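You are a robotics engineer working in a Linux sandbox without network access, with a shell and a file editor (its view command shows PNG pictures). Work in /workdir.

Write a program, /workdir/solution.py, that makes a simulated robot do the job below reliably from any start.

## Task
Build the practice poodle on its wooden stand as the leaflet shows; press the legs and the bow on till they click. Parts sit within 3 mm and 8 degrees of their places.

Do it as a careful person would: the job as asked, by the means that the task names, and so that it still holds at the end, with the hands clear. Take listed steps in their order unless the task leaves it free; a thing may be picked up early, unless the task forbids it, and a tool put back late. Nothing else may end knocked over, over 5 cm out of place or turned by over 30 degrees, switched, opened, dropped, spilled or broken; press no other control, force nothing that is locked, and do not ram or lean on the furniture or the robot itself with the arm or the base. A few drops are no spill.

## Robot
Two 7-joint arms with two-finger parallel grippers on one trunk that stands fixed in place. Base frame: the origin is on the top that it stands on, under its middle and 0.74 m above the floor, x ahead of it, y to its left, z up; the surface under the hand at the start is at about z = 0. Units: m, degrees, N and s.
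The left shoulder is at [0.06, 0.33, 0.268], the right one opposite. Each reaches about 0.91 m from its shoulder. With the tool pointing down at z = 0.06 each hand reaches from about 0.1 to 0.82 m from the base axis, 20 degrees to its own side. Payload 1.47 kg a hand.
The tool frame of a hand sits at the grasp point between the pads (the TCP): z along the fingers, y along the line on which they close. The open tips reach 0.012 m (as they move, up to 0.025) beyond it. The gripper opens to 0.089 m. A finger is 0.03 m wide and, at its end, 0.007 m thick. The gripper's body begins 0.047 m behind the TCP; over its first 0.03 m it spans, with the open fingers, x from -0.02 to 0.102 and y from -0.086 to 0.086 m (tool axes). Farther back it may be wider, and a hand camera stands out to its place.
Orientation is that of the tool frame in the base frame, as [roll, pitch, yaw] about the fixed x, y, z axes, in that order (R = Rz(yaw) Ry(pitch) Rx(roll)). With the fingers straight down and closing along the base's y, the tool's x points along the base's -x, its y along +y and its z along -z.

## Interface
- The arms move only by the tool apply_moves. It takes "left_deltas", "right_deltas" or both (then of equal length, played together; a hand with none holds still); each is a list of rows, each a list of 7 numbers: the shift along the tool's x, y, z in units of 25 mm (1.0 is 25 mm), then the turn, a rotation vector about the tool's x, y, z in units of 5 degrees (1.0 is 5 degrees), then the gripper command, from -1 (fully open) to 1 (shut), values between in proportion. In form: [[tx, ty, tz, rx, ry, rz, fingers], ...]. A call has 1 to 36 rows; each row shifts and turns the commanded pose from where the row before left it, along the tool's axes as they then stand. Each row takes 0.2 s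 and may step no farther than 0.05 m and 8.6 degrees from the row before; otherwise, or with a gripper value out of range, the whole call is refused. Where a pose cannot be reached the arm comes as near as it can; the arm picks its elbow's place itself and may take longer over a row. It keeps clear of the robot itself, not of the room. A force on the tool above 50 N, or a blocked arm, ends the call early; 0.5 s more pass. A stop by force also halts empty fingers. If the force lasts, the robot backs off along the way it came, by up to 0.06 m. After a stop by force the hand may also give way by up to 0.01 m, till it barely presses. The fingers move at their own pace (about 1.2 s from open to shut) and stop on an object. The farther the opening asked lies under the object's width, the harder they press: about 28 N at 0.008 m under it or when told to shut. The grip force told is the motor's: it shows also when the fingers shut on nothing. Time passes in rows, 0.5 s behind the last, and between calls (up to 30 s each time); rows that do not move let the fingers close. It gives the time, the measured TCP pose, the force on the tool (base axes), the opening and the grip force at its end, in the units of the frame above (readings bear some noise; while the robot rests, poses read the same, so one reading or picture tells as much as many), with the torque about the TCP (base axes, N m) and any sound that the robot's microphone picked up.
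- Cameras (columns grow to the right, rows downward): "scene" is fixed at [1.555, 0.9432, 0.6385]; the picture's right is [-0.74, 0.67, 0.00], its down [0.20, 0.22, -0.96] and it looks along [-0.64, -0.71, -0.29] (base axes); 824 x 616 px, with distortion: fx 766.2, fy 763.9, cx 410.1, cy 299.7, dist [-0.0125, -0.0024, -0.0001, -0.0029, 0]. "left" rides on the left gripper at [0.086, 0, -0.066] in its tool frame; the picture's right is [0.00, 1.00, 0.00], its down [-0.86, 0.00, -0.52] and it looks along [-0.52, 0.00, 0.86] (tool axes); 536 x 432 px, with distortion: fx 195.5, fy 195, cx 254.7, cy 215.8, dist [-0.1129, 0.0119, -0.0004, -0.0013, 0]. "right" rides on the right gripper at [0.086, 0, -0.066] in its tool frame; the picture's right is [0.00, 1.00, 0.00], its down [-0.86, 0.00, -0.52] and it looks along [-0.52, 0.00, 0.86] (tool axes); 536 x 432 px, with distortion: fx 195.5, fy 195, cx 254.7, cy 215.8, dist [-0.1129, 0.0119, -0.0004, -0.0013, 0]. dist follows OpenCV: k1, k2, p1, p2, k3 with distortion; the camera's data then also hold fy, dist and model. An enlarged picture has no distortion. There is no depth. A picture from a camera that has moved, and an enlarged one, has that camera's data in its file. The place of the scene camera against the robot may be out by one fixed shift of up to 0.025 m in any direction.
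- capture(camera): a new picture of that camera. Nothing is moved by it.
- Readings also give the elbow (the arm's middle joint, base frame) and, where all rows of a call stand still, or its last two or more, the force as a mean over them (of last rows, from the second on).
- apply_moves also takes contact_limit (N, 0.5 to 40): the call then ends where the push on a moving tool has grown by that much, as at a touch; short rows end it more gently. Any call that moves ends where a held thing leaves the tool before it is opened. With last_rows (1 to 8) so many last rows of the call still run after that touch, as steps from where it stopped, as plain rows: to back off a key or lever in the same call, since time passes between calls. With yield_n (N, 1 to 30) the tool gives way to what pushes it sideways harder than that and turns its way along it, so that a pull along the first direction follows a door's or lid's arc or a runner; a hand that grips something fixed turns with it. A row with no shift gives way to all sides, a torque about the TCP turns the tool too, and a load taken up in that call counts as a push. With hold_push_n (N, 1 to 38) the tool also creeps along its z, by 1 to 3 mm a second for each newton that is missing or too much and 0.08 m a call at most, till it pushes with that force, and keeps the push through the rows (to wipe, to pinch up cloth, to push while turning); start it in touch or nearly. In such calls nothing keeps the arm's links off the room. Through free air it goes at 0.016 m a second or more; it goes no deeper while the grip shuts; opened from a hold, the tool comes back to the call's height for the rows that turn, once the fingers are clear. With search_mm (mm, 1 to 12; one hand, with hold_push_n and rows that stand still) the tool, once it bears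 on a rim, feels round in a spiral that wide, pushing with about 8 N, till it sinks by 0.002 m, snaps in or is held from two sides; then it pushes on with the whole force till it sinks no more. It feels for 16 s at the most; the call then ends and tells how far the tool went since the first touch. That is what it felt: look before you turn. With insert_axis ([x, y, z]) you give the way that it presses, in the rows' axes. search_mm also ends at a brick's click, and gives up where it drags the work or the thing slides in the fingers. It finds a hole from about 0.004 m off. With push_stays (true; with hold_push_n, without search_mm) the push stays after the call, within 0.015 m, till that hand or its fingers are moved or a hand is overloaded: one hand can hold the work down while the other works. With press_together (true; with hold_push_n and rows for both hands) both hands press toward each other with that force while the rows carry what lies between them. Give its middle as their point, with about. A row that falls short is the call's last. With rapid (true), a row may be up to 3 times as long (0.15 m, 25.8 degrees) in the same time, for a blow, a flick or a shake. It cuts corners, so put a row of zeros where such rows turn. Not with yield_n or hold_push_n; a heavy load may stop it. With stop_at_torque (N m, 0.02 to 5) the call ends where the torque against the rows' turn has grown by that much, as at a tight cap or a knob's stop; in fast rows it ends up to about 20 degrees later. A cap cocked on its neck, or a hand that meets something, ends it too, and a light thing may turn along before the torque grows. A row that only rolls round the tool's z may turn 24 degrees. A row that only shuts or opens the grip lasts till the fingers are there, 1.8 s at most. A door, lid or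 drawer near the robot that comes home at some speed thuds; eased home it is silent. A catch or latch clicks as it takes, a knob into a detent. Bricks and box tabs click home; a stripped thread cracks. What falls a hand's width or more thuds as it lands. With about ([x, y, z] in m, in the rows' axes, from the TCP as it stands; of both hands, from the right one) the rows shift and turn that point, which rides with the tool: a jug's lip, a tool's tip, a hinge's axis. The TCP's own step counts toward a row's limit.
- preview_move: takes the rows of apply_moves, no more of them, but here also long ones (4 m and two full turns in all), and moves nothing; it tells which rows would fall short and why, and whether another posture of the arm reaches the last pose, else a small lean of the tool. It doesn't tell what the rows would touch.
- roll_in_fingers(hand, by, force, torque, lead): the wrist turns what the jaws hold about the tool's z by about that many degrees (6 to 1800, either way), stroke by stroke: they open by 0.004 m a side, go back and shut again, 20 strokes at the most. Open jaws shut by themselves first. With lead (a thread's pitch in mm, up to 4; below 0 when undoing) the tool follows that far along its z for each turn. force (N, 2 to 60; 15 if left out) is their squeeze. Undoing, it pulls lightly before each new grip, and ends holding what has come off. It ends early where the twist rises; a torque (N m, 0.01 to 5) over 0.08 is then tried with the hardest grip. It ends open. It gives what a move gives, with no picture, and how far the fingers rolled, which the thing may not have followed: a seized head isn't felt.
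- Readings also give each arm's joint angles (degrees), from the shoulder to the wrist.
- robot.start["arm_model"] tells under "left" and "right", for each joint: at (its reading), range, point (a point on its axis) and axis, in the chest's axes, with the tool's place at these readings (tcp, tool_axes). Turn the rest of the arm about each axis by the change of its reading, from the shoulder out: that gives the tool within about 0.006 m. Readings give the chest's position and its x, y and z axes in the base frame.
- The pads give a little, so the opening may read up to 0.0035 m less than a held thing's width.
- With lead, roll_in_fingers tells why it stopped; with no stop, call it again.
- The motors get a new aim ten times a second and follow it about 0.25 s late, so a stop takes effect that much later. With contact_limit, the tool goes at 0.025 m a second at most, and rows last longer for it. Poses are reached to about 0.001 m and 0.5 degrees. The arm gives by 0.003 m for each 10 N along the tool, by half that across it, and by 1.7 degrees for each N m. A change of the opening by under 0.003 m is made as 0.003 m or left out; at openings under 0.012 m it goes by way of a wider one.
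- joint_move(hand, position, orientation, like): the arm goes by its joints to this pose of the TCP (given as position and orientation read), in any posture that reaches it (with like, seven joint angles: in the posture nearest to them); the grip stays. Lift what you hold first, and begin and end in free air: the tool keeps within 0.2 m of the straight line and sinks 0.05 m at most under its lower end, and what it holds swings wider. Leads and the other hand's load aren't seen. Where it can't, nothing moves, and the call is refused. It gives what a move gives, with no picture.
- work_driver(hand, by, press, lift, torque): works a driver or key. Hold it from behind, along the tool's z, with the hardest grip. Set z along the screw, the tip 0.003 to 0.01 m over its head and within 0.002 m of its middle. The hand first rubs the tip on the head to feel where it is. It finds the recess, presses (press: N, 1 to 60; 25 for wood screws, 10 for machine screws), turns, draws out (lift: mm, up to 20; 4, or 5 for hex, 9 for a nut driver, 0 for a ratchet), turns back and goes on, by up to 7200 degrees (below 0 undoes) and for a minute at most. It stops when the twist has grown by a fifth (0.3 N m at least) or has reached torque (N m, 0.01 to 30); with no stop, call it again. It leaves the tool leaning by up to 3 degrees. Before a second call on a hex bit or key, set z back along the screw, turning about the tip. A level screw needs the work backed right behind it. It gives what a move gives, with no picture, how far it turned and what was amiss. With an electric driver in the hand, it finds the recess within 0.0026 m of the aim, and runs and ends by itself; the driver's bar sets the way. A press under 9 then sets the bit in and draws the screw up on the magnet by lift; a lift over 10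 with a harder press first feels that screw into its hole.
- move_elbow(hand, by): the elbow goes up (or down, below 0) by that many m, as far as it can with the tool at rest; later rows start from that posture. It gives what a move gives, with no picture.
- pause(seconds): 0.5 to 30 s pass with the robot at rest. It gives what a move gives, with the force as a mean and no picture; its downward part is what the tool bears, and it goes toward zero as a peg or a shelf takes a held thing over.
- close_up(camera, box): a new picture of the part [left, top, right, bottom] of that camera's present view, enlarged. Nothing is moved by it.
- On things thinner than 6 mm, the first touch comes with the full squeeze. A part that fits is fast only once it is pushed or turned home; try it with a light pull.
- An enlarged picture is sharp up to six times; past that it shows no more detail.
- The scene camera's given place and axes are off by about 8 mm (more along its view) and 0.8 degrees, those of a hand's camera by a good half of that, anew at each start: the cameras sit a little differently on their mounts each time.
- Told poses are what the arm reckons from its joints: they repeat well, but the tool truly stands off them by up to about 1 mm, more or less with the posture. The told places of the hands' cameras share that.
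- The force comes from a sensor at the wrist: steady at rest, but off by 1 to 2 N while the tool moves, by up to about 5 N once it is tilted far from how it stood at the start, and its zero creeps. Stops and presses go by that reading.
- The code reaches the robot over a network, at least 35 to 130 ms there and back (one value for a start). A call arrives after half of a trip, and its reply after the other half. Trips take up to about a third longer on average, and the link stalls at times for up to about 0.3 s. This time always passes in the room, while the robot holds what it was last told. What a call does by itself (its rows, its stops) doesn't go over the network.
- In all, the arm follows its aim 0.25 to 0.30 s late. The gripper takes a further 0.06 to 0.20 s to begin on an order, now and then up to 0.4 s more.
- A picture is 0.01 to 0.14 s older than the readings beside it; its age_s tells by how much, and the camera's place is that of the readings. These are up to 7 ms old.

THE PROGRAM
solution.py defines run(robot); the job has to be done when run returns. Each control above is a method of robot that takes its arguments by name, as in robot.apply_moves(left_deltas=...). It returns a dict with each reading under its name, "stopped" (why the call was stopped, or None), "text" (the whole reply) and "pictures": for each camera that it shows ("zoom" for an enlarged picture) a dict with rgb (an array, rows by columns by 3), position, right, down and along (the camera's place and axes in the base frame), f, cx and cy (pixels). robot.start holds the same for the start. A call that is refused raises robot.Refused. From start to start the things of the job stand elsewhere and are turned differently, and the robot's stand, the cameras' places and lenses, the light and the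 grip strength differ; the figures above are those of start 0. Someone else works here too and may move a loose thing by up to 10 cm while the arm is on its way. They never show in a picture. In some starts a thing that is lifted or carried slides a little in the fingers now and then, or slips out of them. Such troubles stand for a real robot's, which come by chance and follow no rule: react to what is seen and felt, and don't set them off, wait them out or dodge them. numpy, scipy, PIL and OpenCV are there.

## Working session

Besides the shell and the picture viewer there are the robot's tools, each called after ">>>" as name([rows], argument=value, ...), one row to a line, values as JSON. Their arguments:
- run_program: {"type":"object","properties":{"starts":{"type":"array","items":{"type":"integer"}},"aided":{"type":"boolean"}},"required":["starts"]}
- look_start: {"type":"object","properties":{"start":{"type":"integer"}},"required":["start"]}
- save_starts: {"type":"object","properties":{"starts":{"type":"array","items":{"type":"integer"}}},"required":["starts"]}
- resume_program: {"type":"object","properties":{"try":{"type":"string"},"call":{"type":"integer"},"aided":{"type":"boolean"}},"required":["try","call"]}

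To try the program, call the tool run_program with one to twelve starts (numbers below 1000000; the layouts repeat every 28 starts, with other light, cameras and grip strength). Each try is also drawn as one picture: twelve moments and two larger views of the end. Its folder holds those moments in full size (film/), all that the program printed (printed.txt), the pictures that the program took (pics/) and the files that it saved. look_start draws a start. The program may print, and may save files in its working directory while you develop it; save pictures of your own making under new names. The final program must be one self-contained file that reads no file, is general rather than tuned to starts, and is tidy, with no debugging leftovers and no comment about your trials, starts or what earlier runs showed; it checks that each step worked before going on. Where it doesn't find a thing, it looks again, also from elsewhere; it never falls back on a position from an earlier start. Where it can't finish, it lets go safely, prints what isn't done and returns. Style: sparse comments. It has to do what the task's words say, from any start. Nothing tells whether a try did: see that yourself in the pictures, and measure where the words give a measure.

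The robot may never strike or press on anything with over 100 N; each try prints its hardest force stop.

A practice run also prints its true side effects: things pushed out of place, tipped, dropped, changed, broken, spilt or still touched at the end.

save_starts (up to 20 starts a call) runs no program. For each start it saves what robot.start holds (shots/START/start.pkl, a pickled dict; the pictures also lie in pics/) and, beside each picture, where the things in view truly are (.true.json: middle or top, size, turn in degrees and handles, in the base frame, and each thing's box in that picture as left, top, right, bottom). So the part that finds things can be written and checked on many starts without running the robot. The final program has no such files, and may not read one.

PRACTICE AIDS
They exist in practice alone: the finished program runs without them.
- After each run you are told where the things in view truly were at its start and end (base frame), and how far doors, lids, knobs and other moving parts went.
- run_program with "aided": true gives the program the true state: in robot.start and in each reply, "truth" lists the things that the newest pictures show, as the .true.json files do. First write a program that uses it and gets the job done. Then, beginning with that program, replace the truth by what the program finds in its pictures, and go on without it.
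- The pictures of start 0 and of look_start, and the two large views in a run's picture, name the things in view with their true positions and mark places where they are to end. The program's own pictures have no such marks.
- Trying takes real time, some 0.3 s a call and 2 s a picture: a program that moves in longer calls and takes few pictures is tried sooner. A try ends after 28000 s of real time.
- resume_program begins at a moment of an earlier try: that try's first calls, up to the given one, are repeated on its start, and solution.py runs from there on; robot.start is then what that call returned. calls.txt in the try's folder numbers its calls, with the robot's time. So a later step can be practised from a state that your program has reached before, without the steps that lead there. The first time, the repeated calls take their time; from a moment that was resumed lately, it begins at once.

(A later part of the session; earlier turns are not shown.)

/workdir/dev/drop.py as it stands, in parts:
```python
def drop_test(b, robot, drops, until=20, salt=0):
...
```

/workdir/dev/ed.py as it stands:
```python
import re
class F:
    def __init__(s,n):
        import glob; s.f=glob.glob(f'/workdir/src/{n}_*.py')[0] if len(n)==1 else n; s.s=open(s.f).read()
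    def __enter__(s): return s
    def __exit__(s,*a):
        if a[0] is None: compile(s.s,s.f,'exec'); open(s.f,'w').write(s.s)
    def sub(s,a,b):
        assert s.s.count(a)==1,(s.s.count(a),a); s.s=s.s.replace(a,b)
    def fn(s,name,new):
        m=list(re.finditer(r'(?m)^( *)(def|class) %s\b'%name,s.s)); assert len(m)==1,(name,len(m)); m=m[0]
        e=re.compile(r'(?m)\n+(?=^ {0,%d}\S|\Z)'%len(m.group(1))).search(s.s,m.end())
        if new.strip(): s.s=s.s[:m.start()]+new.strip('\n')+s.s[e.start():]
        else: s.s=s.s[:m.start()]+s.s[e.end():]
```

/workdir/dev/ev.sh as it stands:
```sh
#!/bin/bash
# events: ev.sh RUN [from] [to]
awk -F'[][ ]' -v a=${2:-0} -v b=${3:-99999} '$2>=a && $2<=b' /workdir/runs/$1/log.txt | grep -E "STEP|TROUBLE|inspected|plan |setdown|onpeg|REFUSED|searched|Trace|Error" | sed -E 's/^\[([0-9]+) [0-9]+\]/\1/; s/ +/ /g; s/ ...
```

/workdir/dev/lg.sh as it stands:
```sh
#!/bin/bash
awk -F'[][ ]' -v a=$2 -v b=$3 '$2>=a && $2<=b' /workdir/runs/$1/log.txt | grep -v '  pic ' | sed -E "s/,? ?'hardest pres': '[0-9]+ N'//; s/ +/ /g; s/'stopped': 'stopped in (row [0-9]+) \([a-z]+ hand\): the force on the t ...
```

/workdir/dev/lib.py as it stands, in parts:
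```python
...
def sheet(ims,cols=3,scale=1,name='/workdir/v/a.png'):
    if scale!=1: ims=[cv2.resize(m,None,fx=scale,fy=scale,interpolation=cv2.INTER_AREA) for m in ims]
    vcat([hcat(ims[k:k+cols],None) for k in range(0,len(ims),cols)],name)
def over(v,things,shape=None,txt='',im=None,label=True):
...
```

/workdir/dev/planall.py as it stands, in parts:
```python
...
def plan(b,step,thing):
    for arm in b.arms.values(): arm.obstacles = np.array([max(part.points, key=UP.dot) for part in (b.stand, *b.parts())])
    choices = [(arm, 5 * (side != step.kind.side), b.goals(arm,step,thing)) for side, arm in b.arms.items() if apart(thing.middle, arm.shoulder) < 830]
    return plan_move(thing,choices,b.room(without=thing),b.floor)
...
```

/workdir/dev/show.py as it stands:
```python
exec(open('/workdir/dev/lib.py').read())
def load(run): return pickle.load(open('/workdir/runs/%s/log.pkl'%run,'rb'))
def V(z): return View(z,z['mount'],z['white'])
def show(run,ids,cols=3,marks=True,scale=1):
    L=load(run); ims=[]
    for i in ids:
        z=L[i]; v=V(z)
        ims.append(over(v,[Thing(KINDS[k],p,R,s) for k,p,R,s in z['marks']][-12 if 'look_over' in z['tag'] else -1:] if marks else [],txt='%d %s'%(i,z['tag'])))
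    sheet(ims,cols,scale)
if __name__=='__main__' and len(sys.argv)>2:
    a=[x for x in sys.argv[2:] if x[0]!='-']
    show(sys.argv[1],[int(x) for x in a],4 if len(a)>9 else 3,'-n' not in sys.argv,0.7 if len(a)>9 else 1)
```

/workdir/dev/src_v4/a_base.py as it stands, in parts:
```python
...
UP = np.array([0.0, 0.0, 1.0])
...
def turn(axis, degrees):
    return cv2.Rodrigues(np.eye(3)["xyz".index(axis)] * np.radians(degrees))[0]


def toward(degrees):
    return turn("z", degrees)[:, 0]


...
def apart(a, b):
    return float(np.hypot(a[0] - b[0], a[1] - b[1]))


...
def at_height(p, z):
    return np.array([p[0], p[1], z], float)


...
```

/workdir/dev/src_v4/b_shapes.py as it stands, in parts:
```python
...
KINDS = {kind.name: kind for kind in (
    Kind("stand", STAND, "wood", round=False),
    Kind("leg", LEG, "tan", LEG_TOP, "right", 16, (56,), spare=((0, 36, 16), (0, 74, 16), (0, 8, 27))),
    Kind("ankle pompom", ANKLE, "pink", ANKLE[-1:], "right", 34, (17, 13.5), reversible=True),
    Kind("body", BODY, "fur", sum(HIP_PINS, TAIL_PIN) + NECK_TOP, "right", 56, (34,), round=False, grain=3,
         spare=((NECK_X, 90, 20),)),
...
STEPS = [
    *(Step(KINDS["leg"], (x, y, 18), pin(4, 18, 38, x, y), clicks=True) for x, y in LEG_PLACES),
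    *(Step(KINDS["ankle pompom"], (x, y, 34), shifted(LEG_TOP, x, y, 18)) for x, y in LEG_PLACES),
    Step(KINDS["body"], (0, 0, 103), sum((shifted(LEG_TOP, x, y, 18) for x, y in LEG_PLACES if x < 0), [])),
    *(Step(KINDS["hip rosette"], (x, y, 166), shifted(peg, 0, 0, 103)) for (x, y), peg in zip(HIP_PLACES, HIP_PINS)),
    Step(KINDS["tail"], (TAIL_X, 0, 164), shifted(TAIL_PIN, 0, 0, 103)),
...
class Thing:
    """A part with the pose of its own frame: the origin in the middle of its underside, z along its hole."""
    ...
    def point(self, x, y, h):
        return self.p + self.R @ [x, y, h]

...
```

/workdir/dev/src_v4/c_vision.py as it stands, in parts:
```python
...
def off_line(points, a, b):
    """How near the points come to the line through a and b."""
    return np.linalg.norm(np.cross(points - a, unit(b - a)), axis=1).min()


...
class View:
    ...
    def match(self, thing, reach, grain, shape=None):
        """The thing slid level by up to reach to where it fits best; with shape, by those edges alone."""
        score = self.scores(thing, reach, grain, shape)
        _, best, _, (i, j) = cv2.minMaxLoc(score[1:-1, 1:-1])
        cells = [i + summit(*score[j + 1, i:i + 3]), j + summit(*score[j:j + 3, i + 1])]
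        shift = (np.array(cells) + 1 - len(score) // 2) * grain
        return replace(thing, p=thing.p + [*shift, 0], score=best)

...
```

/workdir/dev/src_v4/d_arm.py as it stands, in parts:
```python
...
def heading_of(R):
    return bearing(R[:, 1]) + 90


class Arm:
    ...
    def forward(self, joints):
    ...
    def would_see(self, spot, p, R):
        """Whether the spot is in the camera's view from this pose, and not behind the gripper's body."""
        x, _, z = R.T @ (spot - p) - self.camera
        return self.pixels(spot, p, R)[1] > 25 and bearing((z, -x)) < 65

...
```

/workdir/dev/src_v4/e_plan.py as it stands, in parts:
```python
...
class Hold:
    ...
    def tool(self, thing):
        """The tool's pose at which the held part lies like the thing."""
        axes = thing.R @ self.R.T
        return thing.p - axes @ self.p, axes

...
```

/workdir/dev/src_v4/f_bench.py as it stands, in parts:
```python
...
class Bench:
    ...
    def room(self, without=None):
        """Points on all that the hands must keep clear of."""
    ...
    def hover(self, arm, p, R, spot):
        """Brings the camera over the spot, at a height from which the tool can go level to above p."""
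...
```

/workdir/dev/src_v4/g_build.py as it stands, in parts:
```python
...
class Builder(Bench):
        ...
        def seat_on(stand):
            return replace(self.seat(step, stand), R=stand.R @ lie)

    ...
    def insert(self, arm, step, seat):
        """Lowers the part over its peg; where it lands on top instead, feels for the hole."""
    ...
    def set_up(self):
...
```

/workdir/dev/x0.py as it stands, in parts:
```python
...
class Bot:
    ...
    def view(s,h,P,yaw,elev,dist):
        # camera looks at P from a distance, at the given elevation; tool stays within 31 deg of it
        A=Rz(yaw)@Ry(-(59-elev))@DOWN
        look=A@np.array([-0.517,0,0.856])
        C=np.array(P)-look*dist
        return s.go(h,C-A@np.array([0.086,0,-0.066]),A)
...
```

View /workdir/v/a.png

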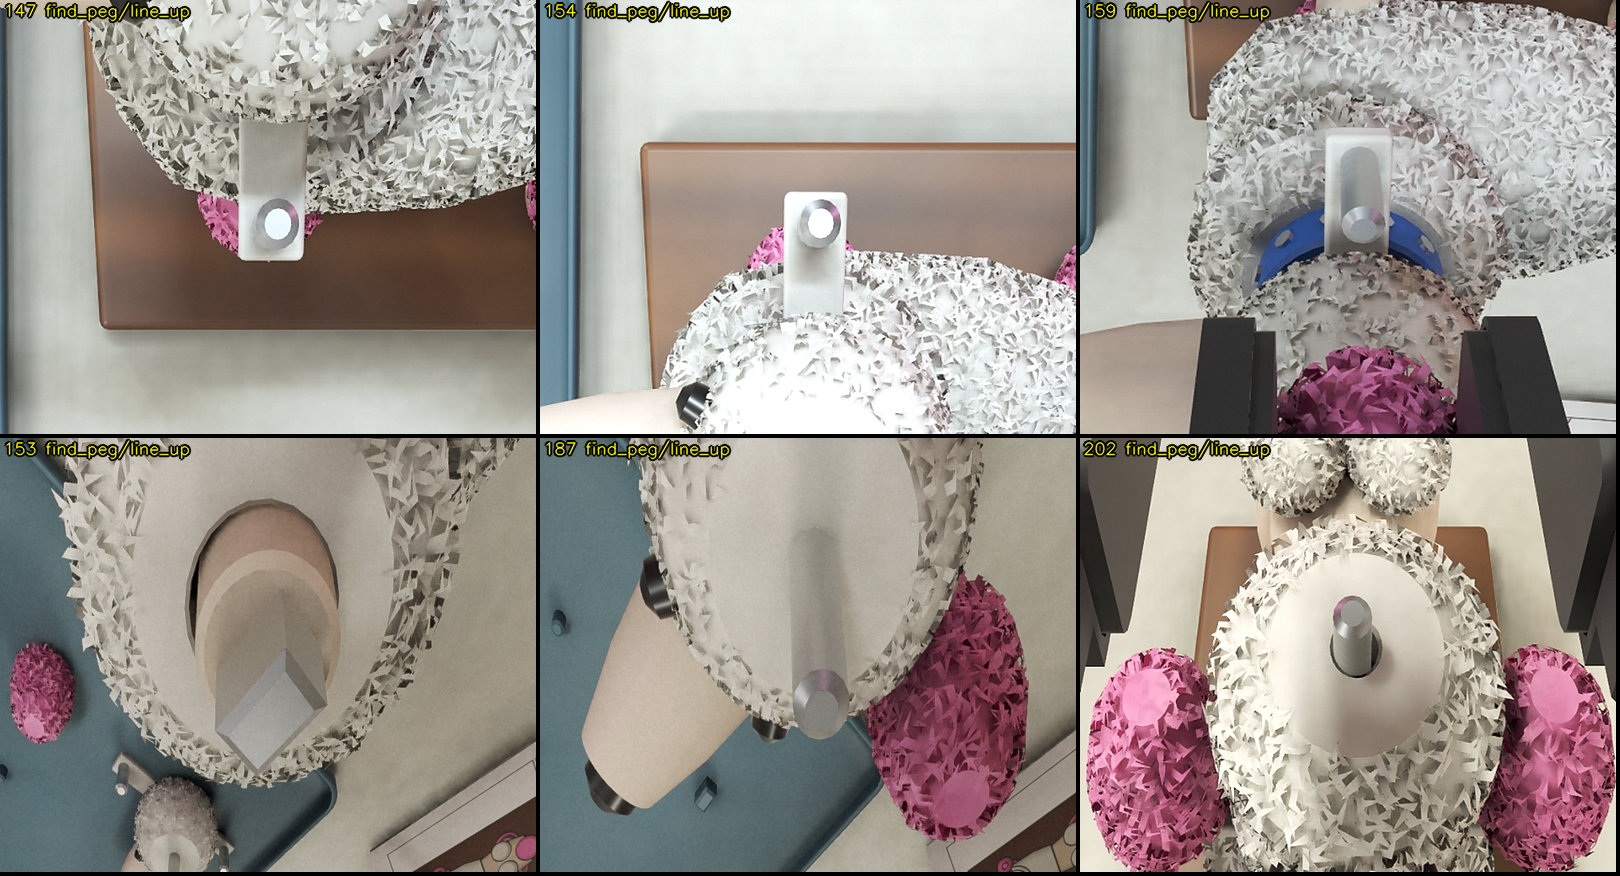

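```bash
cd /workdir && grep -E "seen (14[78]|15[4-9]|160) " runs/030_start38/log.txt | cut -c1-130; cat dev/lib.py | head -30; cat > /tmp/t.py <<'EOF'
import sys; sys.path.insert(0,'/workdir/dev')
from show import *
L=load('030_start38'); ims=[]
for i,st in ((147,16),(154,17),(159,17)):
    v=V(L[i]); k,p,R,s=L[i]['marks'][0]; t=Thing(KINDS[k],p,R); step=STEPS[st]
    ims.append(over(v,[t],step.peg,txt=str(i),label=False))
    for g in (0.5,0.4,0.3,0.2):
        a=v.match(t,6,g,step.peg); print(i,g,a.p-t.p,round(a.score,2))
sheet(ims,3,1)
EOF
python /tmp/t.py
```

```text
[441 633]   seen 147 peg [ 1.2 -1. ] | stand [476.1  98.4   0. ] 91.6 s0.68
[443 636]   seen 148 peg [ 6.4 -5.3] | stand [481.3  94.    0. ] 91.6 s0.25
[462 665]   seen 154 peg [-3.4 -0.7] | stand [471.5  98.6   0. ] 91.6 s0.38
[465 668]   seen 155 stand | stand [474.5  98.1   0. ] 91.4 s0.40 | stand [475.5  98.    0. ] 91.3 s0.62 | stand [475.8  72.9   0.
[467 670]   seen 156 peg [-3.3 -0.5] | stand [471.6  98.8   0. ] 91.6 s0.38
[470 674]   seen 157 stand | stand [475.   97.7   0. ] 91.4 s0.40 | stand [475.8  97.8   0. ] 91.3 s0.63 | stand [476.1  72.9   0.
[472 675]   seen 158 peg [-3.4 -0.8] | stand [471.4  98.6   0. ] 91.6 s0.38
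[474 679]   seen 159 peg [ 0.9 -1.7] | stand [475.7  97.6   0. ] 91.6 s0.63
[479 687]   seen 160 check [-0.2  0.2] 0.0  | ear [508.1 150.8 212. ] 16.6 s0.89
import glob,pickle,json,sys,time
for f in sorted(glob.glob('/workdir/src/[a-y]_*.py')): exec(compile(open(f).read(),f,'exec'))
dbg=print; mark=lambda *a:None
np.set_printoptions(precision=2,suppress=True,linewidth=200)
def hcat(ims,name='/workdir/v/a.png'):
    ims=[np.dstack([np.uint8(np.clip(m,0,1)*255)]*3) if m.ndim==2 else m for m in ims]
    H=max(m.shape[0] for m in ims)
    o=np.hstack([np.pad(m,((0,H-m.shape[0]),(0,4),(0,0))) for m in ims])
    if name: cv2.imwrite(name,o[...,::-1])
    return o
def vcat(ims,name='/workdir/v/a.png'):
    W=max(m.shape[1] for m in ims)
    o=np.vstack([np.pad(m,((0,4),(0,W-m.shape[1]),(0,0))) for m in ims])
    if name: cv2.imwrite(name,o[...,::-1])
    return o
def sheet(ims,cols=3,scale=1,name='/workdir/v/a.png'):
    if scale!=1: ims=[cv2.resize(m,None,fx=scale,fy=scale,interpolation=cv2.INTER_AREA) for m in ims]
    vcat([hcat(ims[k:k+cols],None) for k in range(0,len(ims),cols)],name)
def over(v,things,shape=None,txt='',im=None,label=True):
    im=np.ascontiguousarray(v.rgb.copy()) if im is None else im
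    for t in things:
        side=np.sign(t.R[:,2]@(v.eye-t.p))
        for pc in shape or t.kind.shape:
            if pc.facing in (0,side):
                h=cv2.convexHull(np.rint(np.clip(v.pixel(t.p+pc.points@t.R.T),-1e4,1e4)*16).astype(np.int32)); cv2.polylines(im,[h],True,(0,255,0),1,cv2.LINE_AA,4)
        if label: cv2.putText(im,'%s %.2f'%(t.kind.name[:7],t.score),tuple(int(x) for x in v.pixel(t.middle)),0,0.45,(255,255,0),1,cv2.LINE_AA)
    cv2.putText(im,txt,(3,16),0,0.55,(0,0,0),3,cv2.LINE_AA);cv2.putText(im,txt,(3,16),0,0.55,(255,255,0),1,cv2.LINE_AA)
    return im
147 0.5 [-0.34  0.01  0.  ] 0.48
147 0.4 [-0.12 -0.01  0.  ] 0.55
147 0.3 [-0.04 -0.01  0.  ] 0.63
147 0.2 [-0.02 -0.01  0.  ] 0.69
154 0.5 [0.25 0.03 0.  ] 0.46
154 0.4 [ 4.95 -0.82  0.  ] 0.53
154 0.3 [ 4.92 -0.87  0.  ] 0.58
154 0.2 [ 4.89 -0.89  0.  ] 0.62
159 0.5 [-0.   -0.03  0.  ] 0.55
159 0.4 [-0.01 -0.05  0.  ] 0.58
159 0.3 [-0.   -0.04  0.  ] 0.61
159 0.2 [0. 0. 0.] 0.63
```

View /workdir/v/a.png

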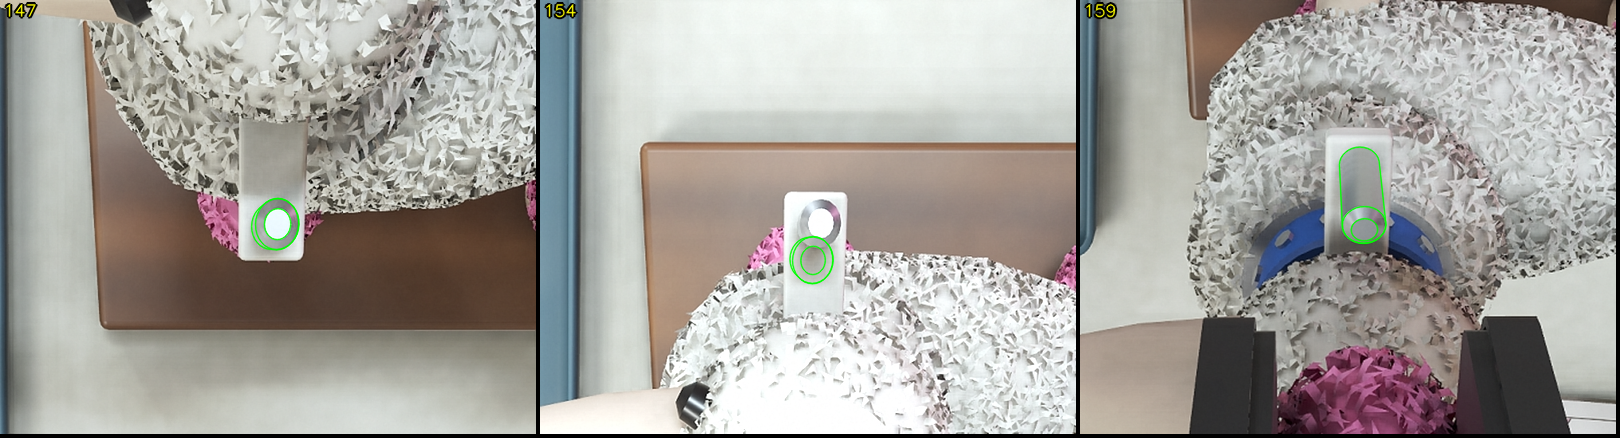

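```bash
cd /workdir && cat > /tmp/e.py <<'EOF'
import sys; sys.path.insert(0,'/workdir/dev')
from ed import F
with F('d') as f:
    f.fn('links','''
    def links(self, joints):
        """Points along the upper arm, the forearm, the wrist, the camera's bracket and the foot."""
        tcp, R, axes, points = self.forward(joints)
        elbow = points[5] + axes[4] * (axes[4] @ (points[3] - points[5]))
        wrist, palm = tcp - 260 * R[:, 2], tcp - 50 * R[:, 2]
        return np.linspace([points[0], elbow, wrist, palm, points[0]],
                           [points[2], points[5], palm, tcp + R @ self.camera, at_height(points[0], 0)], 12, axis=1)
''')
with F('f') as f:
    f.sub('''        room, over = self.room(), at_height(spot - R @ arm.camera - p, 0)
        for shift in (*(over - back * toward(heading_of(R)) for back in range(0, 141, 10)), over / 2, 0 * over):
''','''        room, over = self.room(), at_height(spot - R @ arm.camera - p, 0)
        offsets = [(-back, aside, 0) for back in range(0, 141, 10) for aside in range(-120, 121, 40)]
        offsets.sort(key=lambda offset: np.hypot(offset[0], 1.5 * offset[1]))
        for shift in *(over + offsets @ turn("z", heading_of(R)).T), np.zeros(3):
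''')
with F('g') as f:
    f.sub('seen = view.match(view.match(self.stand, 6, 0.5, step.peg), 1, 0.2, step.peg)','seen = view.match(view.match(self.stand, 6, 0.2, step.peg), 1, 0.2, step.peg)')
    f.sub('''        for _ in range(3):
            seat = seat_on(self.stand)''','''        for again in False, True, True:
            seat = seat_on(self.stand)''')
    f.sub('if sight.score > 0.38:','if sight.score > (0.22 if again and apart(sight.p, self.stand.p) < 2.5 else 0.38):')
EOF
python /tmp/e.py; cat dev/planall.py | head -50
```

```text
# offline: plans every step of every layout from the true places
import sys; sys.path.insert(0,'/workdir/dev')
from lib import *
def load(run,k,last=False):
    d=pickle.load(open((max if last else min)(glob.glob(f'/workdir/runs/{run}/snap{k}_*.pkl'),key=lambda f:int(f[:-4].split('_')[-1])),'rb'))
    class R0: start=pickle.load(open('/workdir/shots/%d/start.pkl'%(int(run.split('start')[1])%28),'rb'))
    b=Builder(R0); T=lambda t:Thing(KINDS[t[0]],t[1],t[2])
    b.stand=T(d['stand']); b.loose=[T(t) for t in d['loose']]; b.trays={k:Tray(**t) for k,t in d['trays'].items()}; b.done=d['done']
    return b
def plan(b,step,thing):
    for arm in b.arms.values(): arm.obstacles = np.array([max(part.points, key=UP.dot) for part in (b.stand, *b.parts())])
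    choices = [(arm, 5 * (side != step.kind.side), b.goals(arm,step,thing)) for side, arm in b.arms.items() if apart(thing.middle, arm.shoulder) < 830]
    return plan_move(thing,choices,b.room(without=thing),b.floor)
if __name__=='__main__':
  for run in sys.argv[1:]:
    b=load(run,0); out=[]
    for step in STEPS:
        kind=step.kind; t0=time.time()
        thing=sorted((t for t in b.loose if t.kind is kind), key=lambda t: apart(t.p, b.stand.p))[0]
        P=plan(b,step,thing)
        if not P or P[0].side!=kind.side or P[1].cost>0 or P[3] or time.time()-t0>3: out.append('%s:%s'%(kind.name[:4]+kind.name[-1],'%s%.0f%s'%(P[0].side[0],P[1].cost,'R'*P[3]) if P else 'NONE')+('(%.0fs)'%(time.time()-t0) if time.time()-t0>3 else ''))
        b.loose.remove(thing); b.done+=1
    print(run,*out,flush=True)
```

```bash
cd /workdir && cat > dev/hoverall.py <<'EOF'
import sys; sys.path.insert(0,'/workdir/dev')
from planall import *
for run in sys.argv[1:]:
    b=load(run,0); out=[]; got=[]
    b.travel=lambda arm,p,R: got.append((p,R))
    for step in STEPS:
        kind=step.kind; t0=time.time()
        ts=sorted((t for t in b.loose if t.kind is kind), key=lambda t: apart(t.p, b.stand.p))
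        if not ts: out.append(kind.name+':missing'); b.done+=1; continue
        thing=ts[0]; P=plan(b,step,thing); s=''
        if not P: s='NONE'
        else:
            arm,hold,goal,rank=P
            if arm.side!=kind.side or rank: s+=arm.side[0]+'R'*rank
            b.loose.remove(thing)
            if not rank:
                b.hold=hold; p,R=hold.tool(goal); spot=b.stand.point(*step.points.mean(0))
                b.hover(arm,p+(step.rise + 25 + 1.3 * min(step.kind.radius, 30)) * UP,R,spot)
                q=got[-1][0]; off=turn('z',heading_of(R)).T@(q+R@arm.camera-spot)
                seen=arm.would_see(spot,q,R) and off_line(hold.points, arm.camera, R.T @ (spot - q)) >= 12
                if abs(off[1])>1 or not seen or off[0]<-95: s+=str(off.round().astype(int))+('' if seen else 'HIDDEN')
                b.hold=None
        if time.time()-t0>4: s+='(%.0fs)'%(time.time()-t0)
        if s: out.append(kind.name[:4]+kind.name[-1]+':'+s)
        b.done+=1
    print(run,int(run.split('start')[1])%28,*out,flush=True)
EOF
python - <<'EOF'
import glob,os
best={}
for d in sorted(glob.glob('/workdir/runs/0[23]*')):
    if glob.glob(d+'/snap0_*'): best[int(d.split('start')[1])%28]=os.path.basename(d)
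print(sorted(set(range(28))-set(best)))
v=[best[k] for k in sorted(best)]
open('/tmp/l1','w').write(' '.join(v[::2])); open('/tmp/l2','w').write(' '.join(v[1::2]))
EOF
(python dev/hoverall.py $(cat /tmp/l1) > /tmp/h1 2>&1 &  python dev/hoverall.py $(cat /tmp/l2) > /tmp/h2 2>&1; wait); cat /tmp/h1 /tmp/h2 | sed -E 's/ +/ /g' | cut -c1-200
```

```text
[0, 2, 3]
030_start29 1
022_start5 5
024_start7 7
022_start9 9 boww:lR
030_start39 11 bodyy:l
024_start13 13
024_start15 15
030_start45 17 boww:lR
030_start47 19
030_start49 21 tail:missing collr:r(6s) earr:(5s) earr:r(16s) topkt:r(5s) boww:r
030_start51 23
029_start25 25
030_start27 27
022_start4 4
030_start34 6 legg:(5s) earr:r(11s) earr:r(11s) topkt:r(8s) boww:rR
024_start8 8 boww:lR
030_start38 10
024_start12 12
024_start14 14
024_start16 16
024_start18 18 boww:lR
030_start48 20
030_start50 22 bodyy:l
030_start52 24
029_start26 26
```

```bash
cd /workdir && cat > /tmp/t.py <<'EOF'
import sys; sys.path.insert(0,'/workdir/dev')
from planall import *
for run in ('030_start48','030_start34','030_start29'):
  for d in ((0,0),(0,10),(0,25),(0,45),(50,50),(90,0),(-60,30)):
    b=load(run,8); got=[]; b.travel=lambda arm,p,R: got.append((p,R)); b.stand.p=b.stand.p+[*d,0]
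    step=STEPS[8]; thing=[t for t in b.loose if t.kind is step.kind][0]; P=plan(b,step,thing)
    if not P: print(run,d,None); continue
    arm,hold,goal,rank=P; b.loose.remove(thing); t0=time.time()
    if rank: print(run,d,arm.side,'rank',rank); continue
    b.hold=hold; p,R=hold.tool(goal); spot=b.stand.point(*step.points.mean(0))
    b.hover(arm,p+(step.rise + 25 + 1.3 * min(step.kind.radius, 30)) * UP,R,spot)
    q=got[-1][0]; off=turn('z',heading_of(R)).T@(q+R@arm.camera-spot)
    print(run,d,arm.side,hold.cost,off.round(),[round(off_line(hold.points, arm.camera, R.T @ (s - q))) for s in (spot,b.stand.point(-48,20,110),b.stand.point(-48,-20,110))],round(time.time()-t0,1))
EOF
python /tmp/t.py
```

```text
030_start48 (0, 0) right 0.0 [-40.  -0. 185.] [12, 13, 13] 0.0
030_start48 (0, 10) right 0.0 [-30. -40. 185.] [12, 10, 16] 0.1
030_start48 (0, 25) right 0.0 [  0. -80. 185.] [15, 11, 18] 0.2
030_start48 (0, 45) right 0.0 [  0. -80. 185.] [15, 11, 18] 0.2
030_start48 (50, 50) left 4.5 [-70.   0. 202.] [14, 15, 14] 0.1
030_start48 (90, 0) left 4.5 [-70.   0. 202.] [14, 15, 14] 0.1
030_start48 (-60, 30) right 0.0 [-30. -40. 185.] [12, 10, 16] 0.1
030_start34 (0, 0) right 0.0 [-40.   0. 185.] [12, 13, 13] 0.0
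030_start34 (0, 10) right 0.0 [-40.   0. 185.] [12, 13, 13] 0.0
030_start34 (0, 25) right 0.0 [-40.   0. 185.] [12, 13, 13] 0.0
030_start34 (0, 45) right 0.0 [-40.   0. 185.] [12, 13, 13] 0.0
030_start34 (50, 50) right 0.0 [-40.   0. 185.] [12, 13, 13] 0.0
030_start34 (90, 0) right 0.0 [-40.   0. 185.] [12, 13, 13] 0.0
030_start34 (-60, 30) right 0.0 [-40.   0. 185.] [12, 13, 13] 0.0
030_start29 (0, 0) right 0.0 [-40.  -0. 185.] [12, 13, 13] 0.0
030_start29 (0, 10) right 0.0 [-40.  -0. 185.] [12, 13, 13] 0.0
030_start29 (0, 25) right 0.0 [-40.  -0. 185.] [12, 13, 13] 0.0
030_start29 (0, 45) right 0.0 [-30. -40. 185.] [13, 10, 16] 0.1
030_start29 (50, 50) right rank 1
030_start29 (90, 0) right rank 1
030_start29 (-60, 30) right 0.0 [-40.  -0. 185.] [12, 13, 13] 0.0
```

```bash
cd /workdir && cat > dev/p5.py <<'EOF'
def run(robot):
    b = Builder(robot); b.set_up(); drop_test(b, robot, {8, 12}, 13)
EOF
python dev/build.py dev/drop.py dev/p5.py
```

```text
1649 lines
```

>>> run_program(starts=[0,2,3,20], aided=true)

```text
start 0: the program ran to its end; ended at 1000 s after 579 calls; force stops 0; side effects: none; picture: runs/031_start0/film.png
truly, at the start (base frame, m): poodle stand middle [0.544, 0.042, 0.019], turned -90.0 degrees; ankle pompom middle [0.532, -0.324, 0.018], turned 85.0 degrees; ankle pompom middle [0.536, -0.269, 0.018], turned 85.0 degrees; ankle pompom middle [0.541, -0.214, 0.018], turned 85.0 degrees; ankle pompom middle [0.545, -0.16, 0.018], turned 85.0 degrees; poodle body middle [0.397, -0.248, 0.064], turned 85.0 degrees; hip rosette middle [0.469, -0.319, 0.014], turned 85.0 degrees; hip rosette middle [0.474, -0.259, 0.014], turned 85.0 degrees; poodle tail middle [0.48, -0.154, 0.032], turned 85.0 degrees; tail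 pompom middle [0.478, -0.204, 0.02], turned 85.0 degrees; neck ruff middle [0.64, 0.234, 0.016], turned 82.0 degrees; poodle collar middle [0.485, 0.486, 0.006], turned 20.0 degrees; poodle head middle [0.454, 0.275, 0.041], turned 82.0 degrees; poodle ear middle [0.53, 0.239, 0.025], turned 82.0 degrees; poodle ear middle [0.598, 0.303, 0.025], turned 85.0 degrees; topknot middle [0.478, 0.401, 0.015], turned -85.0 degrees
truly, at the end (base frame, m): poodle stand middle [0.544, 0.042, 0.019], turned -89.0 degrees; ankle pompom middle [0.564, -0.005, 0.048], turned 98.0 degrees; ankle pompom middle [0.562, 0.091, 0.048], turned 52.0 degrees; ankle pompom middle [0.524, -0.006, 0.048], turned 66.0 degrees; ankle pompom middle [0.523, 0.09, 0.048], turned 84.0 degrees; poodle body middle [0.544, 0.042, 0.163], turned 91.0 degrees; hip rosette middle [0.56, 0.004, 0.176], turned 86.0 degrees; hip rosette middle [0.529, 0.003, 0.176], turned 41.0 degrees; poodle tail middle [0.545, -0.029, 0.192], turned -122.0 degrees; tail pompom middle [0.546, -0.03, 0.222], turned 163.0 degrees; neck ruff middle [0.64, 0.234, 0.016], turned 82.0 degrees; poodle collar middle [0.485, 0.486, 0.006], turned 20.0 degrees; poodle head middle [0.454, 0.275, 0.041], turned 82.0 degrees; poodle ear middle [0.53, 0.239, 0.025], turned 82.0 degrees; poodle ear middle [0.598, 0.303, 0.025], turned 85.0 degrees; topknot middle [0.478, 0.401, 0.015], turned -85.0 degrees
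body: DROPPED 0.53 [498.2 -41.9 228.5]
tail pompom: DROPPED 0.75 [545.8 -26.7 300. ]
tail pompom: the tail pompom is no longer where it was
tail pompom: no free way for the left arm
ended at 13 
real 1215 cpu 202 calls [579, 1000.1] pics 185

start 2: the program ran to its end; ended at 913 s after 542 calls; force stops 1, the hardest at 61 N; side effects: none; picture: runs/031_start2/film.png
truly, at the start (base frame, m): poodle stand middle [0.525, 0.005, 0.019], turned 87.0 degrees; ankle pompom middle [0.542, -0.378, 0.018], turned 87.0 degrees; ankle pompom middle [0.545, -0.323, 0.018], turned 87.0 degrees; ankle pompom middle [0.549, -0.268, 0.018], turned 87.0 degrees; ankle pompom middle [0.552, -0.213, 0.018], turned 87.0 degrees; poodle body middle [0.406, -0.305, 0.064], turned 87.0 degrees; hip rosette middle [0.479, -0.374, 0.014], turned 87.0 degrees; hip rosette middle [0.483, -0.315, 0.014], turned 87.0 degrees; poodle tail middle [0.487, -0.21, 0.032], turned 87.0 degrees; tail pompom middle [0.486, -0.26, 0.02], turned 87.0 degrees; neck ruff middle [0.654, 0.196, 0.016], turned 81.0 degrees; poodle collar middle [0.658, 0.349, 0.01], turned 71.0 degrees; poodle head middle [0.469, 0.241, 0.041], turned 81.0 degrees; poodle ear middle [0.544, 0.203, 0.025], turned 81.0 degrees; poodle ear middle [0.594, 0.379, 0.025], turned 107.0 degrees; topknot middle [0.518, 0.348, 0.015], turned 162.0 degrees
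truly, at the end (base frame, m): poodle stand middle [0.525, 0.005, 0.019], turned 87.0 degrees; ankle pompom middle [0.542, -0.044, 0.048], turned 98.0 degrees; ankle pompom middle [0.548, 0.051, 0.048], turned 54.0 degrees; ankle pompom middle [0.502, -0.042, 0.048], turned 68.0 degrees; ankle pompom middle [0.508, 0.054, 0.048], turned 82.0 degrees; poodle body middle [0.525, 0.005, 0.163], turned 87.0 degrees; hip rosette middle [0.539, -0.033, 0.176], turned 83.0 degrees; hip rosette middle [0.509, -0.032, 0.176], turned 38.0 degrees; poodle tail middle [0.522, -0.066, 0.192], turned 30.0 degrees; tail pompom middle [0.522, -0.065, 0.222], turned 23.0 degrees; neck ruff middle [0.654, 0.196, 0.016], turned 81.0 degrees; poodle collar middle [0.658, 0.349, 0.01], turned 71.0 degrees; poodle head middle [0.469, 0.241, 0.041], turned 81.0 degrees; poodle ear middle [0.544, 0.203, 0.025], turned 81.0 degrees; poodle ear middle [0.594, 0.379, 0.025], turned 107.0 degrees; topknot middle [0.518, 0.348, 0.015], turned 162.0 degrees
body: DROPPED 0.70 [508.3 -30.9 229.1]
body: the body is no longer where it was
body: stopped in row 8 (right hand): the held thing left the tool; the commanded pose is now the measured one
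tail pompom: DROPPED 0.51 [ 514.1 -109.6  299.5]
ended at 13 
real 1100 cpu 157 calls [542, 913.2] pics 179

start 3: the program ran to its end; ended at 1489 s after 692 calls; force stops 0; side effects: none; picture: runs/031_start3/film.png
truly, at the start (base frame, m): poodle stand middle [0.535, 0.097, 0.019], turned 103.0 degrees; ankle pompom middle [0.572, -0.28, 0.018], turned 88.0 degrees; ankle pompom middle [0.573, -0.225, 0.018], turned 88.0 degrees; ankle pompom middle [0.575, -0.17, 0.018], turned 88.0 degrees; ankle pompom middle [0.576, -0.115, 0.018], turned 88.0 degrees; poodle body middle [0.433, -0.211, 0.064], turned 88.0 degrees; hip rosette middle [0.509, -0.278, 0.014], turned 88.0 degrees; hip rosette middle [0.51, -0.218, 0.014], turned 88.0 degrees; poodle tail middle [0.511, -0.113, 0.032], turned 88.0 degrees; tail pompom middle [0.512, -0.163, 0.02], turned 88.0 degrees; neck ruff middle [0.619, 0.3, 0.016], turned 88.0 degrees; poodle collar middle [0.627, 0.414, 0.01], turned -143.0 degrees; poodle head middle [0.429, 0.322, 0.041], turned 88.0 degrees; poodle ear middle [0.509, 0.294, 0.025], turned 88.0 degrees; poodle ear middle [0.532, 0.331, 0.025], turned -180.0 degrees; topknot middle [0.548, 0.524, 0.011], turned 18.0 degrees
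truly, at the end (base frame, m): poodle stand middle [0.535, 0.097, 0.019], turned 103.0 degrees; ankle pompom middle [0.565, 0.055, 0.048], turned 116.0 degrees; ankle pompom middle [0.544, 0.148, 0.048], turned 71.0 degrees; ankle pompom middle [0.526, 0.045, 0.048], turned 86.0 degrees; ankle pompom middle [0.504, 0.139, 0.048], turned 86.0 degrees; poodle body middle [0.535, 0.096, 0.163], turned 103.0 degrees; hip rosette middle [0.558, 0.062, 0.176], turned 101.0 degrees; hip rosette middle [0.529, 0.055, 0.176], turned 41.0 degrees; poodle tail middle [0.551, 0.027, 0.192], turned 166.0 degrees; tail pompom middle [0.552, 0.027, 0.222], turned 124.0 degrees; neck ruff middle [0.619, 0.3, 0.016], turned 88.0 degrees; poodle collar middle [0.627, 0.414, 0.01], turned -143.0 degrees; poodle head middle [0.429, 0.322, 0.041], turned 88.0 degrees; poodle ear middle [0.509, 0.294, 0.025], turned 88.0 degrees; poodle ear middle [0.532, 0.331, 0.025], turned -180.0 degrees; topknot middle [0.548, 0.524, 0.011], turned 18.0 degrees
body: DROPPED 0.45 [494.6 -16.2 228.4]
body: the body is no longer where it was
body: no body was found
tail pompom: DROPPED 0.12 [525.5 -92.3 299.8]
ended at 13 
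real 1865 cpu 570 calls [692, 1489.4] pics 247

start 20: the program ran to its end; ended at 826 s after 506 calls; force stops 0; side effects: none; picture: runs/031_start20/film.png
truly, at the start (base frame, m): poodle stand middle [0.498, 0.096, 0.019], turned 91.0 degrees; ankle pompom middle [0.583, -0.288, 0.018], turned 90.0 degrees; ankle pompom middle [0.582, -0.233, 0.018], turned 90.0 degrees; ankle pompom middle [0.582, -0.178, 0.018], turned 90.0 degrees; ankle pompom middle [0.582, -0.123, 0.018], turned 90.0 degrees; poodle body middle [0.442, -0.224, 0.064], turned 90.0 degrees; hip rosette middle [0.52, -0.289, 0.014], turned 90.0 degrees; hip rosette middle [0.519, -0.229, 0.014], turned 90.0 degrees; poodle tail middle [0.517, -0.124, 0.032], turned 90.0 degrees; tail pompom middle [0.519, -0.174, 0.02], turned 90.0 degrees; neck ruff middle [0.604, 0.282, 0.016], turned 90.0 degrees; poodle collar middle [0.442, 0.521, 0.006], turned 83.0 degrees; poodle head middle [0.414, 0.3, 0.041], turned 90.0 degrees; poodle ear middle [0.494, 0.273, 0.025], turned 90.0 degrees; poodle ear middle [0.615, 0.449, 0.025], turned 127.0 degrees; topknot middle [0.468, 0.416, 0.015], turned -172.0 degrees
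truly, at the end (base frame, m): poodle stand middle [0.498, 0.096, 0.019], turned 91.0 degrees; ankle pompom middle [0.518, 0.048, 0.048], turned 113.0 degrees; ankle pompom middle [0.517, 0.144, 0.048], turned 47.0 degrees; ankle pompom middle [0.478, 0.048, 0.048], turned 80.0 degrees; ankle pompom middle [0.477, 0.144, 0.048], turned 78.0 degrees; poodle body middle [0.498, 0.096, 0.163], turned 90.0 degrees; hip rosette middle [0.513, 0.058, 0.176], turned 90.0 degrees; hip rosette middle [0.482, 0.058, 0.176], turned 32.0 degrees; poodle tail middle [0.498, 0.025, 0.192], turned 91.0 degrees; tail pompom middle [0.498, 0.025, 0.222], turned -9.0 degrees; neck ruff middle [0.604, 0.282, 0.016], turned 90.0 degrees; poodle collar middle [0.442, 0.521, 0.006], turned 83.0 degrees; poodle head middle [0.414, 0.3, 0.041], turned 90.0 degrees; poodle ear middle [0.494, 0.273, 0.025], turned 90.0 degrees; poodle ear middle [0.615, 0.449, 0.025], turned 127.0 degrees; topknot middle [0.468, 0.416, 0.015], turned -172.0 degrees
body: DROPPED 0.59 [482.8  24.5 229.5]
tail pompom: DROPPED 0.19 [509.6 -84.6 299.9]
ended at 13 
real 1061 cpu 134 calls [506, 825.9] pics 160
```

```bash
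cd /workdir && for r in 2 0 3; do dev/ev.sh 031_start$r | grep -E "STEP (8|12|9) " | cut -c1-400; done; grep -n -E "stopped|force" runs/031_start2/log.txt | grep -v contact_limit | cut -c1-330 | head
```

```text
248 STEP 8 body; 251 plan right 0 0.0 [8. 0. 49] clear [24, 24] tilt 0.0; 263 T DROPPED 0.70 [508 -30 229]
265 STEP 8 body; 276 onpeg [2.5 -0.6 -13] 0.02 ; 289 I [415 -205 30] tilt 112 sunk -0.87 0.52 ; 289 plan right 1 16 [77 52 67 ] clear [11, 24] tilt 0.0; 292 T the body is no longer where it was
293 STEP 8 body; 308 I [415 -205 30] tilt 112 sunk -0.91 0.52 ; 308 plan right 1 44 [99 52 33] clear [22, 6.9] tilt 0.0; 317 T stopped in row 8 (right hand): the held thing left the tool; the commanded pose is n
322 STEP 8 body; 335 I [429 -238 64 ] tilt 0.0 sunk 0.0 0.66 ; 335 plan right 0 0.0 [8. 0. 49] clear [6.1, 24] tilt 0.0
355 STEP 9 hip rosette; 366 I [491 -214 31] tilt 15 sunk 0.29 0.89 ; 366 plan right 0 0.0 [0. 0. 27] clear [7.7, 6.0] tilt 0.0
451 STEP 12 tail pompom; 453 plan right 0 0.0 [0. 0. 31] clear [12, 16] tilt 0.0; 465 T DROPPED 0.51 [514 -109 299]
467 STEP 12 tail pompom; 478 onpeg [6.7 3.9 1.3] 0.09 ; 493 I [506 -116 16] tilt 87 sunk 1.83 0.88 ; 493 plan right 1 7.5 [7.6 0. 32 ] clear [13, 20] tilt 0.0; 508 setdown [549 -332 4. ] [0.2 -0.3 0.9]; 519 I [548 -333 20 ] tilt 0.0 sunk 0.0 1.07 
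519 STEP 12 tail pompom; 523 plan right 0 0.0 [0. 0. 31] clear [24, 16] tilt 0.0
253 STEP 8 body; 256 plan right 0 0.0 [8. -0. 49] clear [24, 24] tilt 0.0; 268 T DROPPED 0.53 [498 -41 228]
270 STEP 8 body; 285 I [379 -78 26] tilt 103 sunk 0.89 0.49 ; 285 plan right 1 23 [99 52 31] clear [1.1, 11] tilt 0.0; 298 setdown [400 -254 4. ] [-0.1 -0. 3.5]; 311 I [400 -252 64 ] tilt 0.0 sunk 0.0 0.69 
311 STEP 8 body; 315 plan right 0 0.0 [8. 0. 49] clear [24, 24] tilt 0.0
334 STEP 9 hip rosette; 336 plan right 0 0.0 [0. 0. 27] clear [7.7, 6.0] tilt 0.0
443 STEP 12 tail pompom; 445 plan right 0 0.0 [0. 0. 31] clear [13, 16] tilt 0.0; 457 T DROPPED 0.75 [545 -26 300 ]
459 STEP 12 tail pompom; 470 onpeg [-1.1 5.4 17] 0.07 ; 484 I [556 -99 16] tilt 90 sunk 2.24 0.88 ; 484 plan left 1 11 [4. -0. 35] clear [2.7, 12] tilt 0.0; 490 T the tail pompom is no longer where it was
491 STEP 12 tail pompom; 504 onpeg [-4.8 4.6 0.5] 0.07 ; 519 I [556 -100 16] tilt 90 sunk 2.13 0.87 ; 519 plan left 2 10 [-3.7 0. 28] clear [4.0, 18] tilt 0.0; 522 T no free way for the left arm
523 STEP 12 tail pompom; 528 plan right 3 16 [-4.7 0. 30 ] clear [0.6, 13] tilt 2.0; 538 REFUSED joint_move it found no way there; nothing moved {'hand': 'right', 'position': ; 545 setdown [499 -233 11] [-0.7 -0.5 -1.6]; 556 I [499 -234 20 ] tilt 0.0 sunk 0.0 1.07 
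556 STEP 12 tail pompom; 560 plan right 0 0.0 [-0. 0. 31] clear [24, 16] tilt 0.0
246 STEP 8 body; 249 plan right 0 0.0 [8. 0. 49] clear [24, 24] tilt 0.0; 261 T DROPPED 0.45 [494 -16 228]
263 STEP 8 body; 279 I [417 302 40] tilt 2.5 sunk 25 0.27 ; 292 I [490 81 25] tilt 5.15 sunk 57 0.17 ; 303 I [632 298 40] tilt 66 sunk 44 0.36 ; 312 I [496 167 48 ] tilt 147 sunk 4.47 0.18 ; 322 I [363 -25 32] tilt 93 sunk 1.34 0.49 ; 322 plan left 4 26 [91 52 -5.8] clear [0.9, 16] tilt 21; 326 T the body is no longer where it was
327 STEP 8 body; 346 I [486 107 12] tilt 28 sunk 86 0.17 ; 357 I [617 309 34] tilt 25 sunk 49 0.35 ; 366 I [491 176 -6. ] tilt 102 sunk 70 0.2 ; 375 I [487 1.1 5. ] tilt 88 sunk 42 0.15 ; 386 I [770 412 -7.1] tilt 18 sunk 78 0.17 ; 395 I [604 297 29] tilt 13 sunk 43 0.34 ; 404 I [388 38 49] tilt 7.07 sunk 16 0.33 ; 419 I [624 286 28] tilt 12 sunk 40 0.36 ; 428 I [420 300 42] tilt 11 sunk 30 0.27 ;
438 STEP 8 body; 457 I [521 80 -2.3] tilt 99 sunk 48 0.17 ; 468 I [495 174 -0.9] tilt 93 sunk 76 0.2 ; 477 I [630 293 38] tilt 65 sunk 48 0.36 ; 487 I [363 -25 32] tilt 93 sunk 1.24 0.48 ; 487 plan right 4 24 [-85 -52 -5.8] clear [0.8, 19] tilt 21; 500 setdown [445 -192 23] [0.5 -0.3 2.5]; 513 I [425 -184 64 ] tilt 0.0 sunk 0.0 0.64 
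513 STEP 8 body; 517 plan right 0 0.0 [8. -0. 49] clear [21, 24] tilt 0.0
536 STEP 9 hip rosette; 538 plan right 0 0.0 [0. 0. 27] clear [9.7, 6.0] tilt 0.0
644 STEP 12 tail pompom; 646 plan right 0 0.0 [0. 0. 31] clear [12, 16] tilt 0.0; 658 T DROPPED 0.12 [525 -92 299]
660 STEP 12 tail pompom; 673 I [609 -195 20 ] tilt 0.0 sunk 0.0 1.07 ; 673 plan right 0 0.0 [0. 0. 31] clear [7.8, 16] tilt 0.0
503:[317 534]     r apply 18 {} [ 405.7 -275.2  190.3] [-179.2, -27.9, 128.8] F [-1.8, 0.5, -1.8] w 12.4 14.8 [-10, -5, 7, 129, 20, 77, -141] {'stopped': 'stopped in row 8 (right hand): the held thing left the tool;'}
504:[317 534] TROUBLE stopped in row 8 (right hand): the held thing left the tool; the commanded pose is now the measured one
506:[319 537]     r apply 7 {} [ 404.3 -283.9  141. ] [-178.9, -27.9, 128.6] F [-3.7, -2.0, 2.7] w 12.0 14.9 [-10, -1, 6, 133, 20, 69, -144] {'stopped': 'stopped in row 4 (right hand): the force on the tool passed '}
```

```bash
cd /workdir && dev/lg.sh 031_start2 309 322 230; grep -B3 "no longer where" runs/031_*/log.txt | grep seen | cut -c1-150; grep -E "^ *31[6-9]" runs/031_start2/calls.txt | cut -c1-200
```

```text
[309 522] r apply 1  [ 388.6 -170.4 194.5] [180.0, 0.0, 129.5] F [-0.2, 0.1, -0.3] w 28.8 0.0 [-16, -23, 39, 140, 17, 59, -117] 
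[310 524] r joint 0 [ 443. -240.8 146.9] [-179.2, -28.2, 129.3] F [-1.1, 0.5, -0.2] w 28.8 0.1 [-8, 5, 10, 125, 22, 69, -139] 
[311 524] seen 101 meas | body [ 380.2 -162.6 53. ] -140.7 s0.49
[312 526] r apply 6  [ 405. -276. 117.] [-179.2, -28.1, 128.8] F [-0.9, 0.7, 0.2] w 28.8 0.0 [-10, 1, 7, 134, 21, 65, -145] 
[313 526] seen 102 confirm [ 0.4 -0.4 0.2] 0.45 | body [ 379.6 -162.6 53. ] -140.7 s0.45
[314 530] r apply 17 {cl5} [ 405.3 -275.3 36.2] [-179.2, -28.1, 128.8] F [-1.0, 0.5, 0.1] w 28.8 0.0 [-10, 12, 8, 137, 23, 52, -149] 
[315 530] seen 103 confirm [ 1. -0.9 0.5] 0.46 | body [ 378.8 -162.3 53. ] -140.7 s0.46
[316 532] r apply 1  [ 405.2 -275.6 36.4] [-179.2, -28.0, 128.8] F [-1.3, -0.6, 0.2] w 19.5 26.1 [-10, 12, 8, 137, 23, 52, -149] 
[316 532] hold [-0.2 -0.2 -0.1] 19.5
[317 534] r apply 18  [ 405.7 -275.2 190.3] [-179.2, -27.9, 128.8] F [-1.8, 0.5, -1.8] w 12.4 14.8 [-10, -5, 7, 129, 20, 77, -141] {'stopped': 'stopped in row 8 (right hand): the held thing left the tool;'}
[317 534] TROUBLE stopped in row 8 (right hand): the held thing left the tool; the commanded pose is now the measured one
[318 535] r joint 0 [ 404. -279.4 150.7] [-178.5, -28.1, 128.5] F [-10.8, -6.4, 13.6] w 12.0 14.8 [-10, -1, 6, 132, 20, 71, -143] 
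[319 537] r apply 7  [ 404.3 -283.9 141. ] [-178.9, -27.9, 128.6] F [-3.7, -2.0, 2.7] w 12.0 14.9 [-10, -1, 6, 133, 20, 69, -144] {'stopped': 'stopped in row 4 (right hand): the force on the tool passed '}
[320 538] r apply 29 {cl3} [ 404.2 -284. 140.8] [-179.0, -27.9, 128.7] F [-1.7, -0.4, 0.1] w 12.0 14.2 [-10, -1, 6, 133, 20, 69, -144] {row 2 touch}
[321 539] r apply 1  [ 404.4 -282.7 140.7] [-179.0, -27.9, 128.7] F [-1.2, 0.2, 0.1] w 28.8 0.1 [-10, -1, 6, 133, 20, 69, -144] 
[322 541] r apply 7  [ 404.9 -283.2 238.3] [-178.5, -28.1, 128.4] F [-1.2, 0.5, -0.4] w 28.8 0.1 [-10, -7, 5, 124, 19, 85, -139] 
[322 541] STEP 8 body
runs/031_start0/log.txt-[490 785]   seen 157 meas | tail pompom [566.4 -84.1  18.6] -30.6 s0.17
runs/031_start2/log.txt-[292 459]   seen 93 meas | body [ 380.1 -161.8   52.9] -139.5 s0.27
runs/031_start3/log.txt-[326 581]   seen 107 meas | body [420.8 -29.2  37.5] 85.3 s0.30
316 532.0 s apply_moves
317 534.1 s apply_moves
318 535.3 s joint_move
319 536.7 s apply_moves
```

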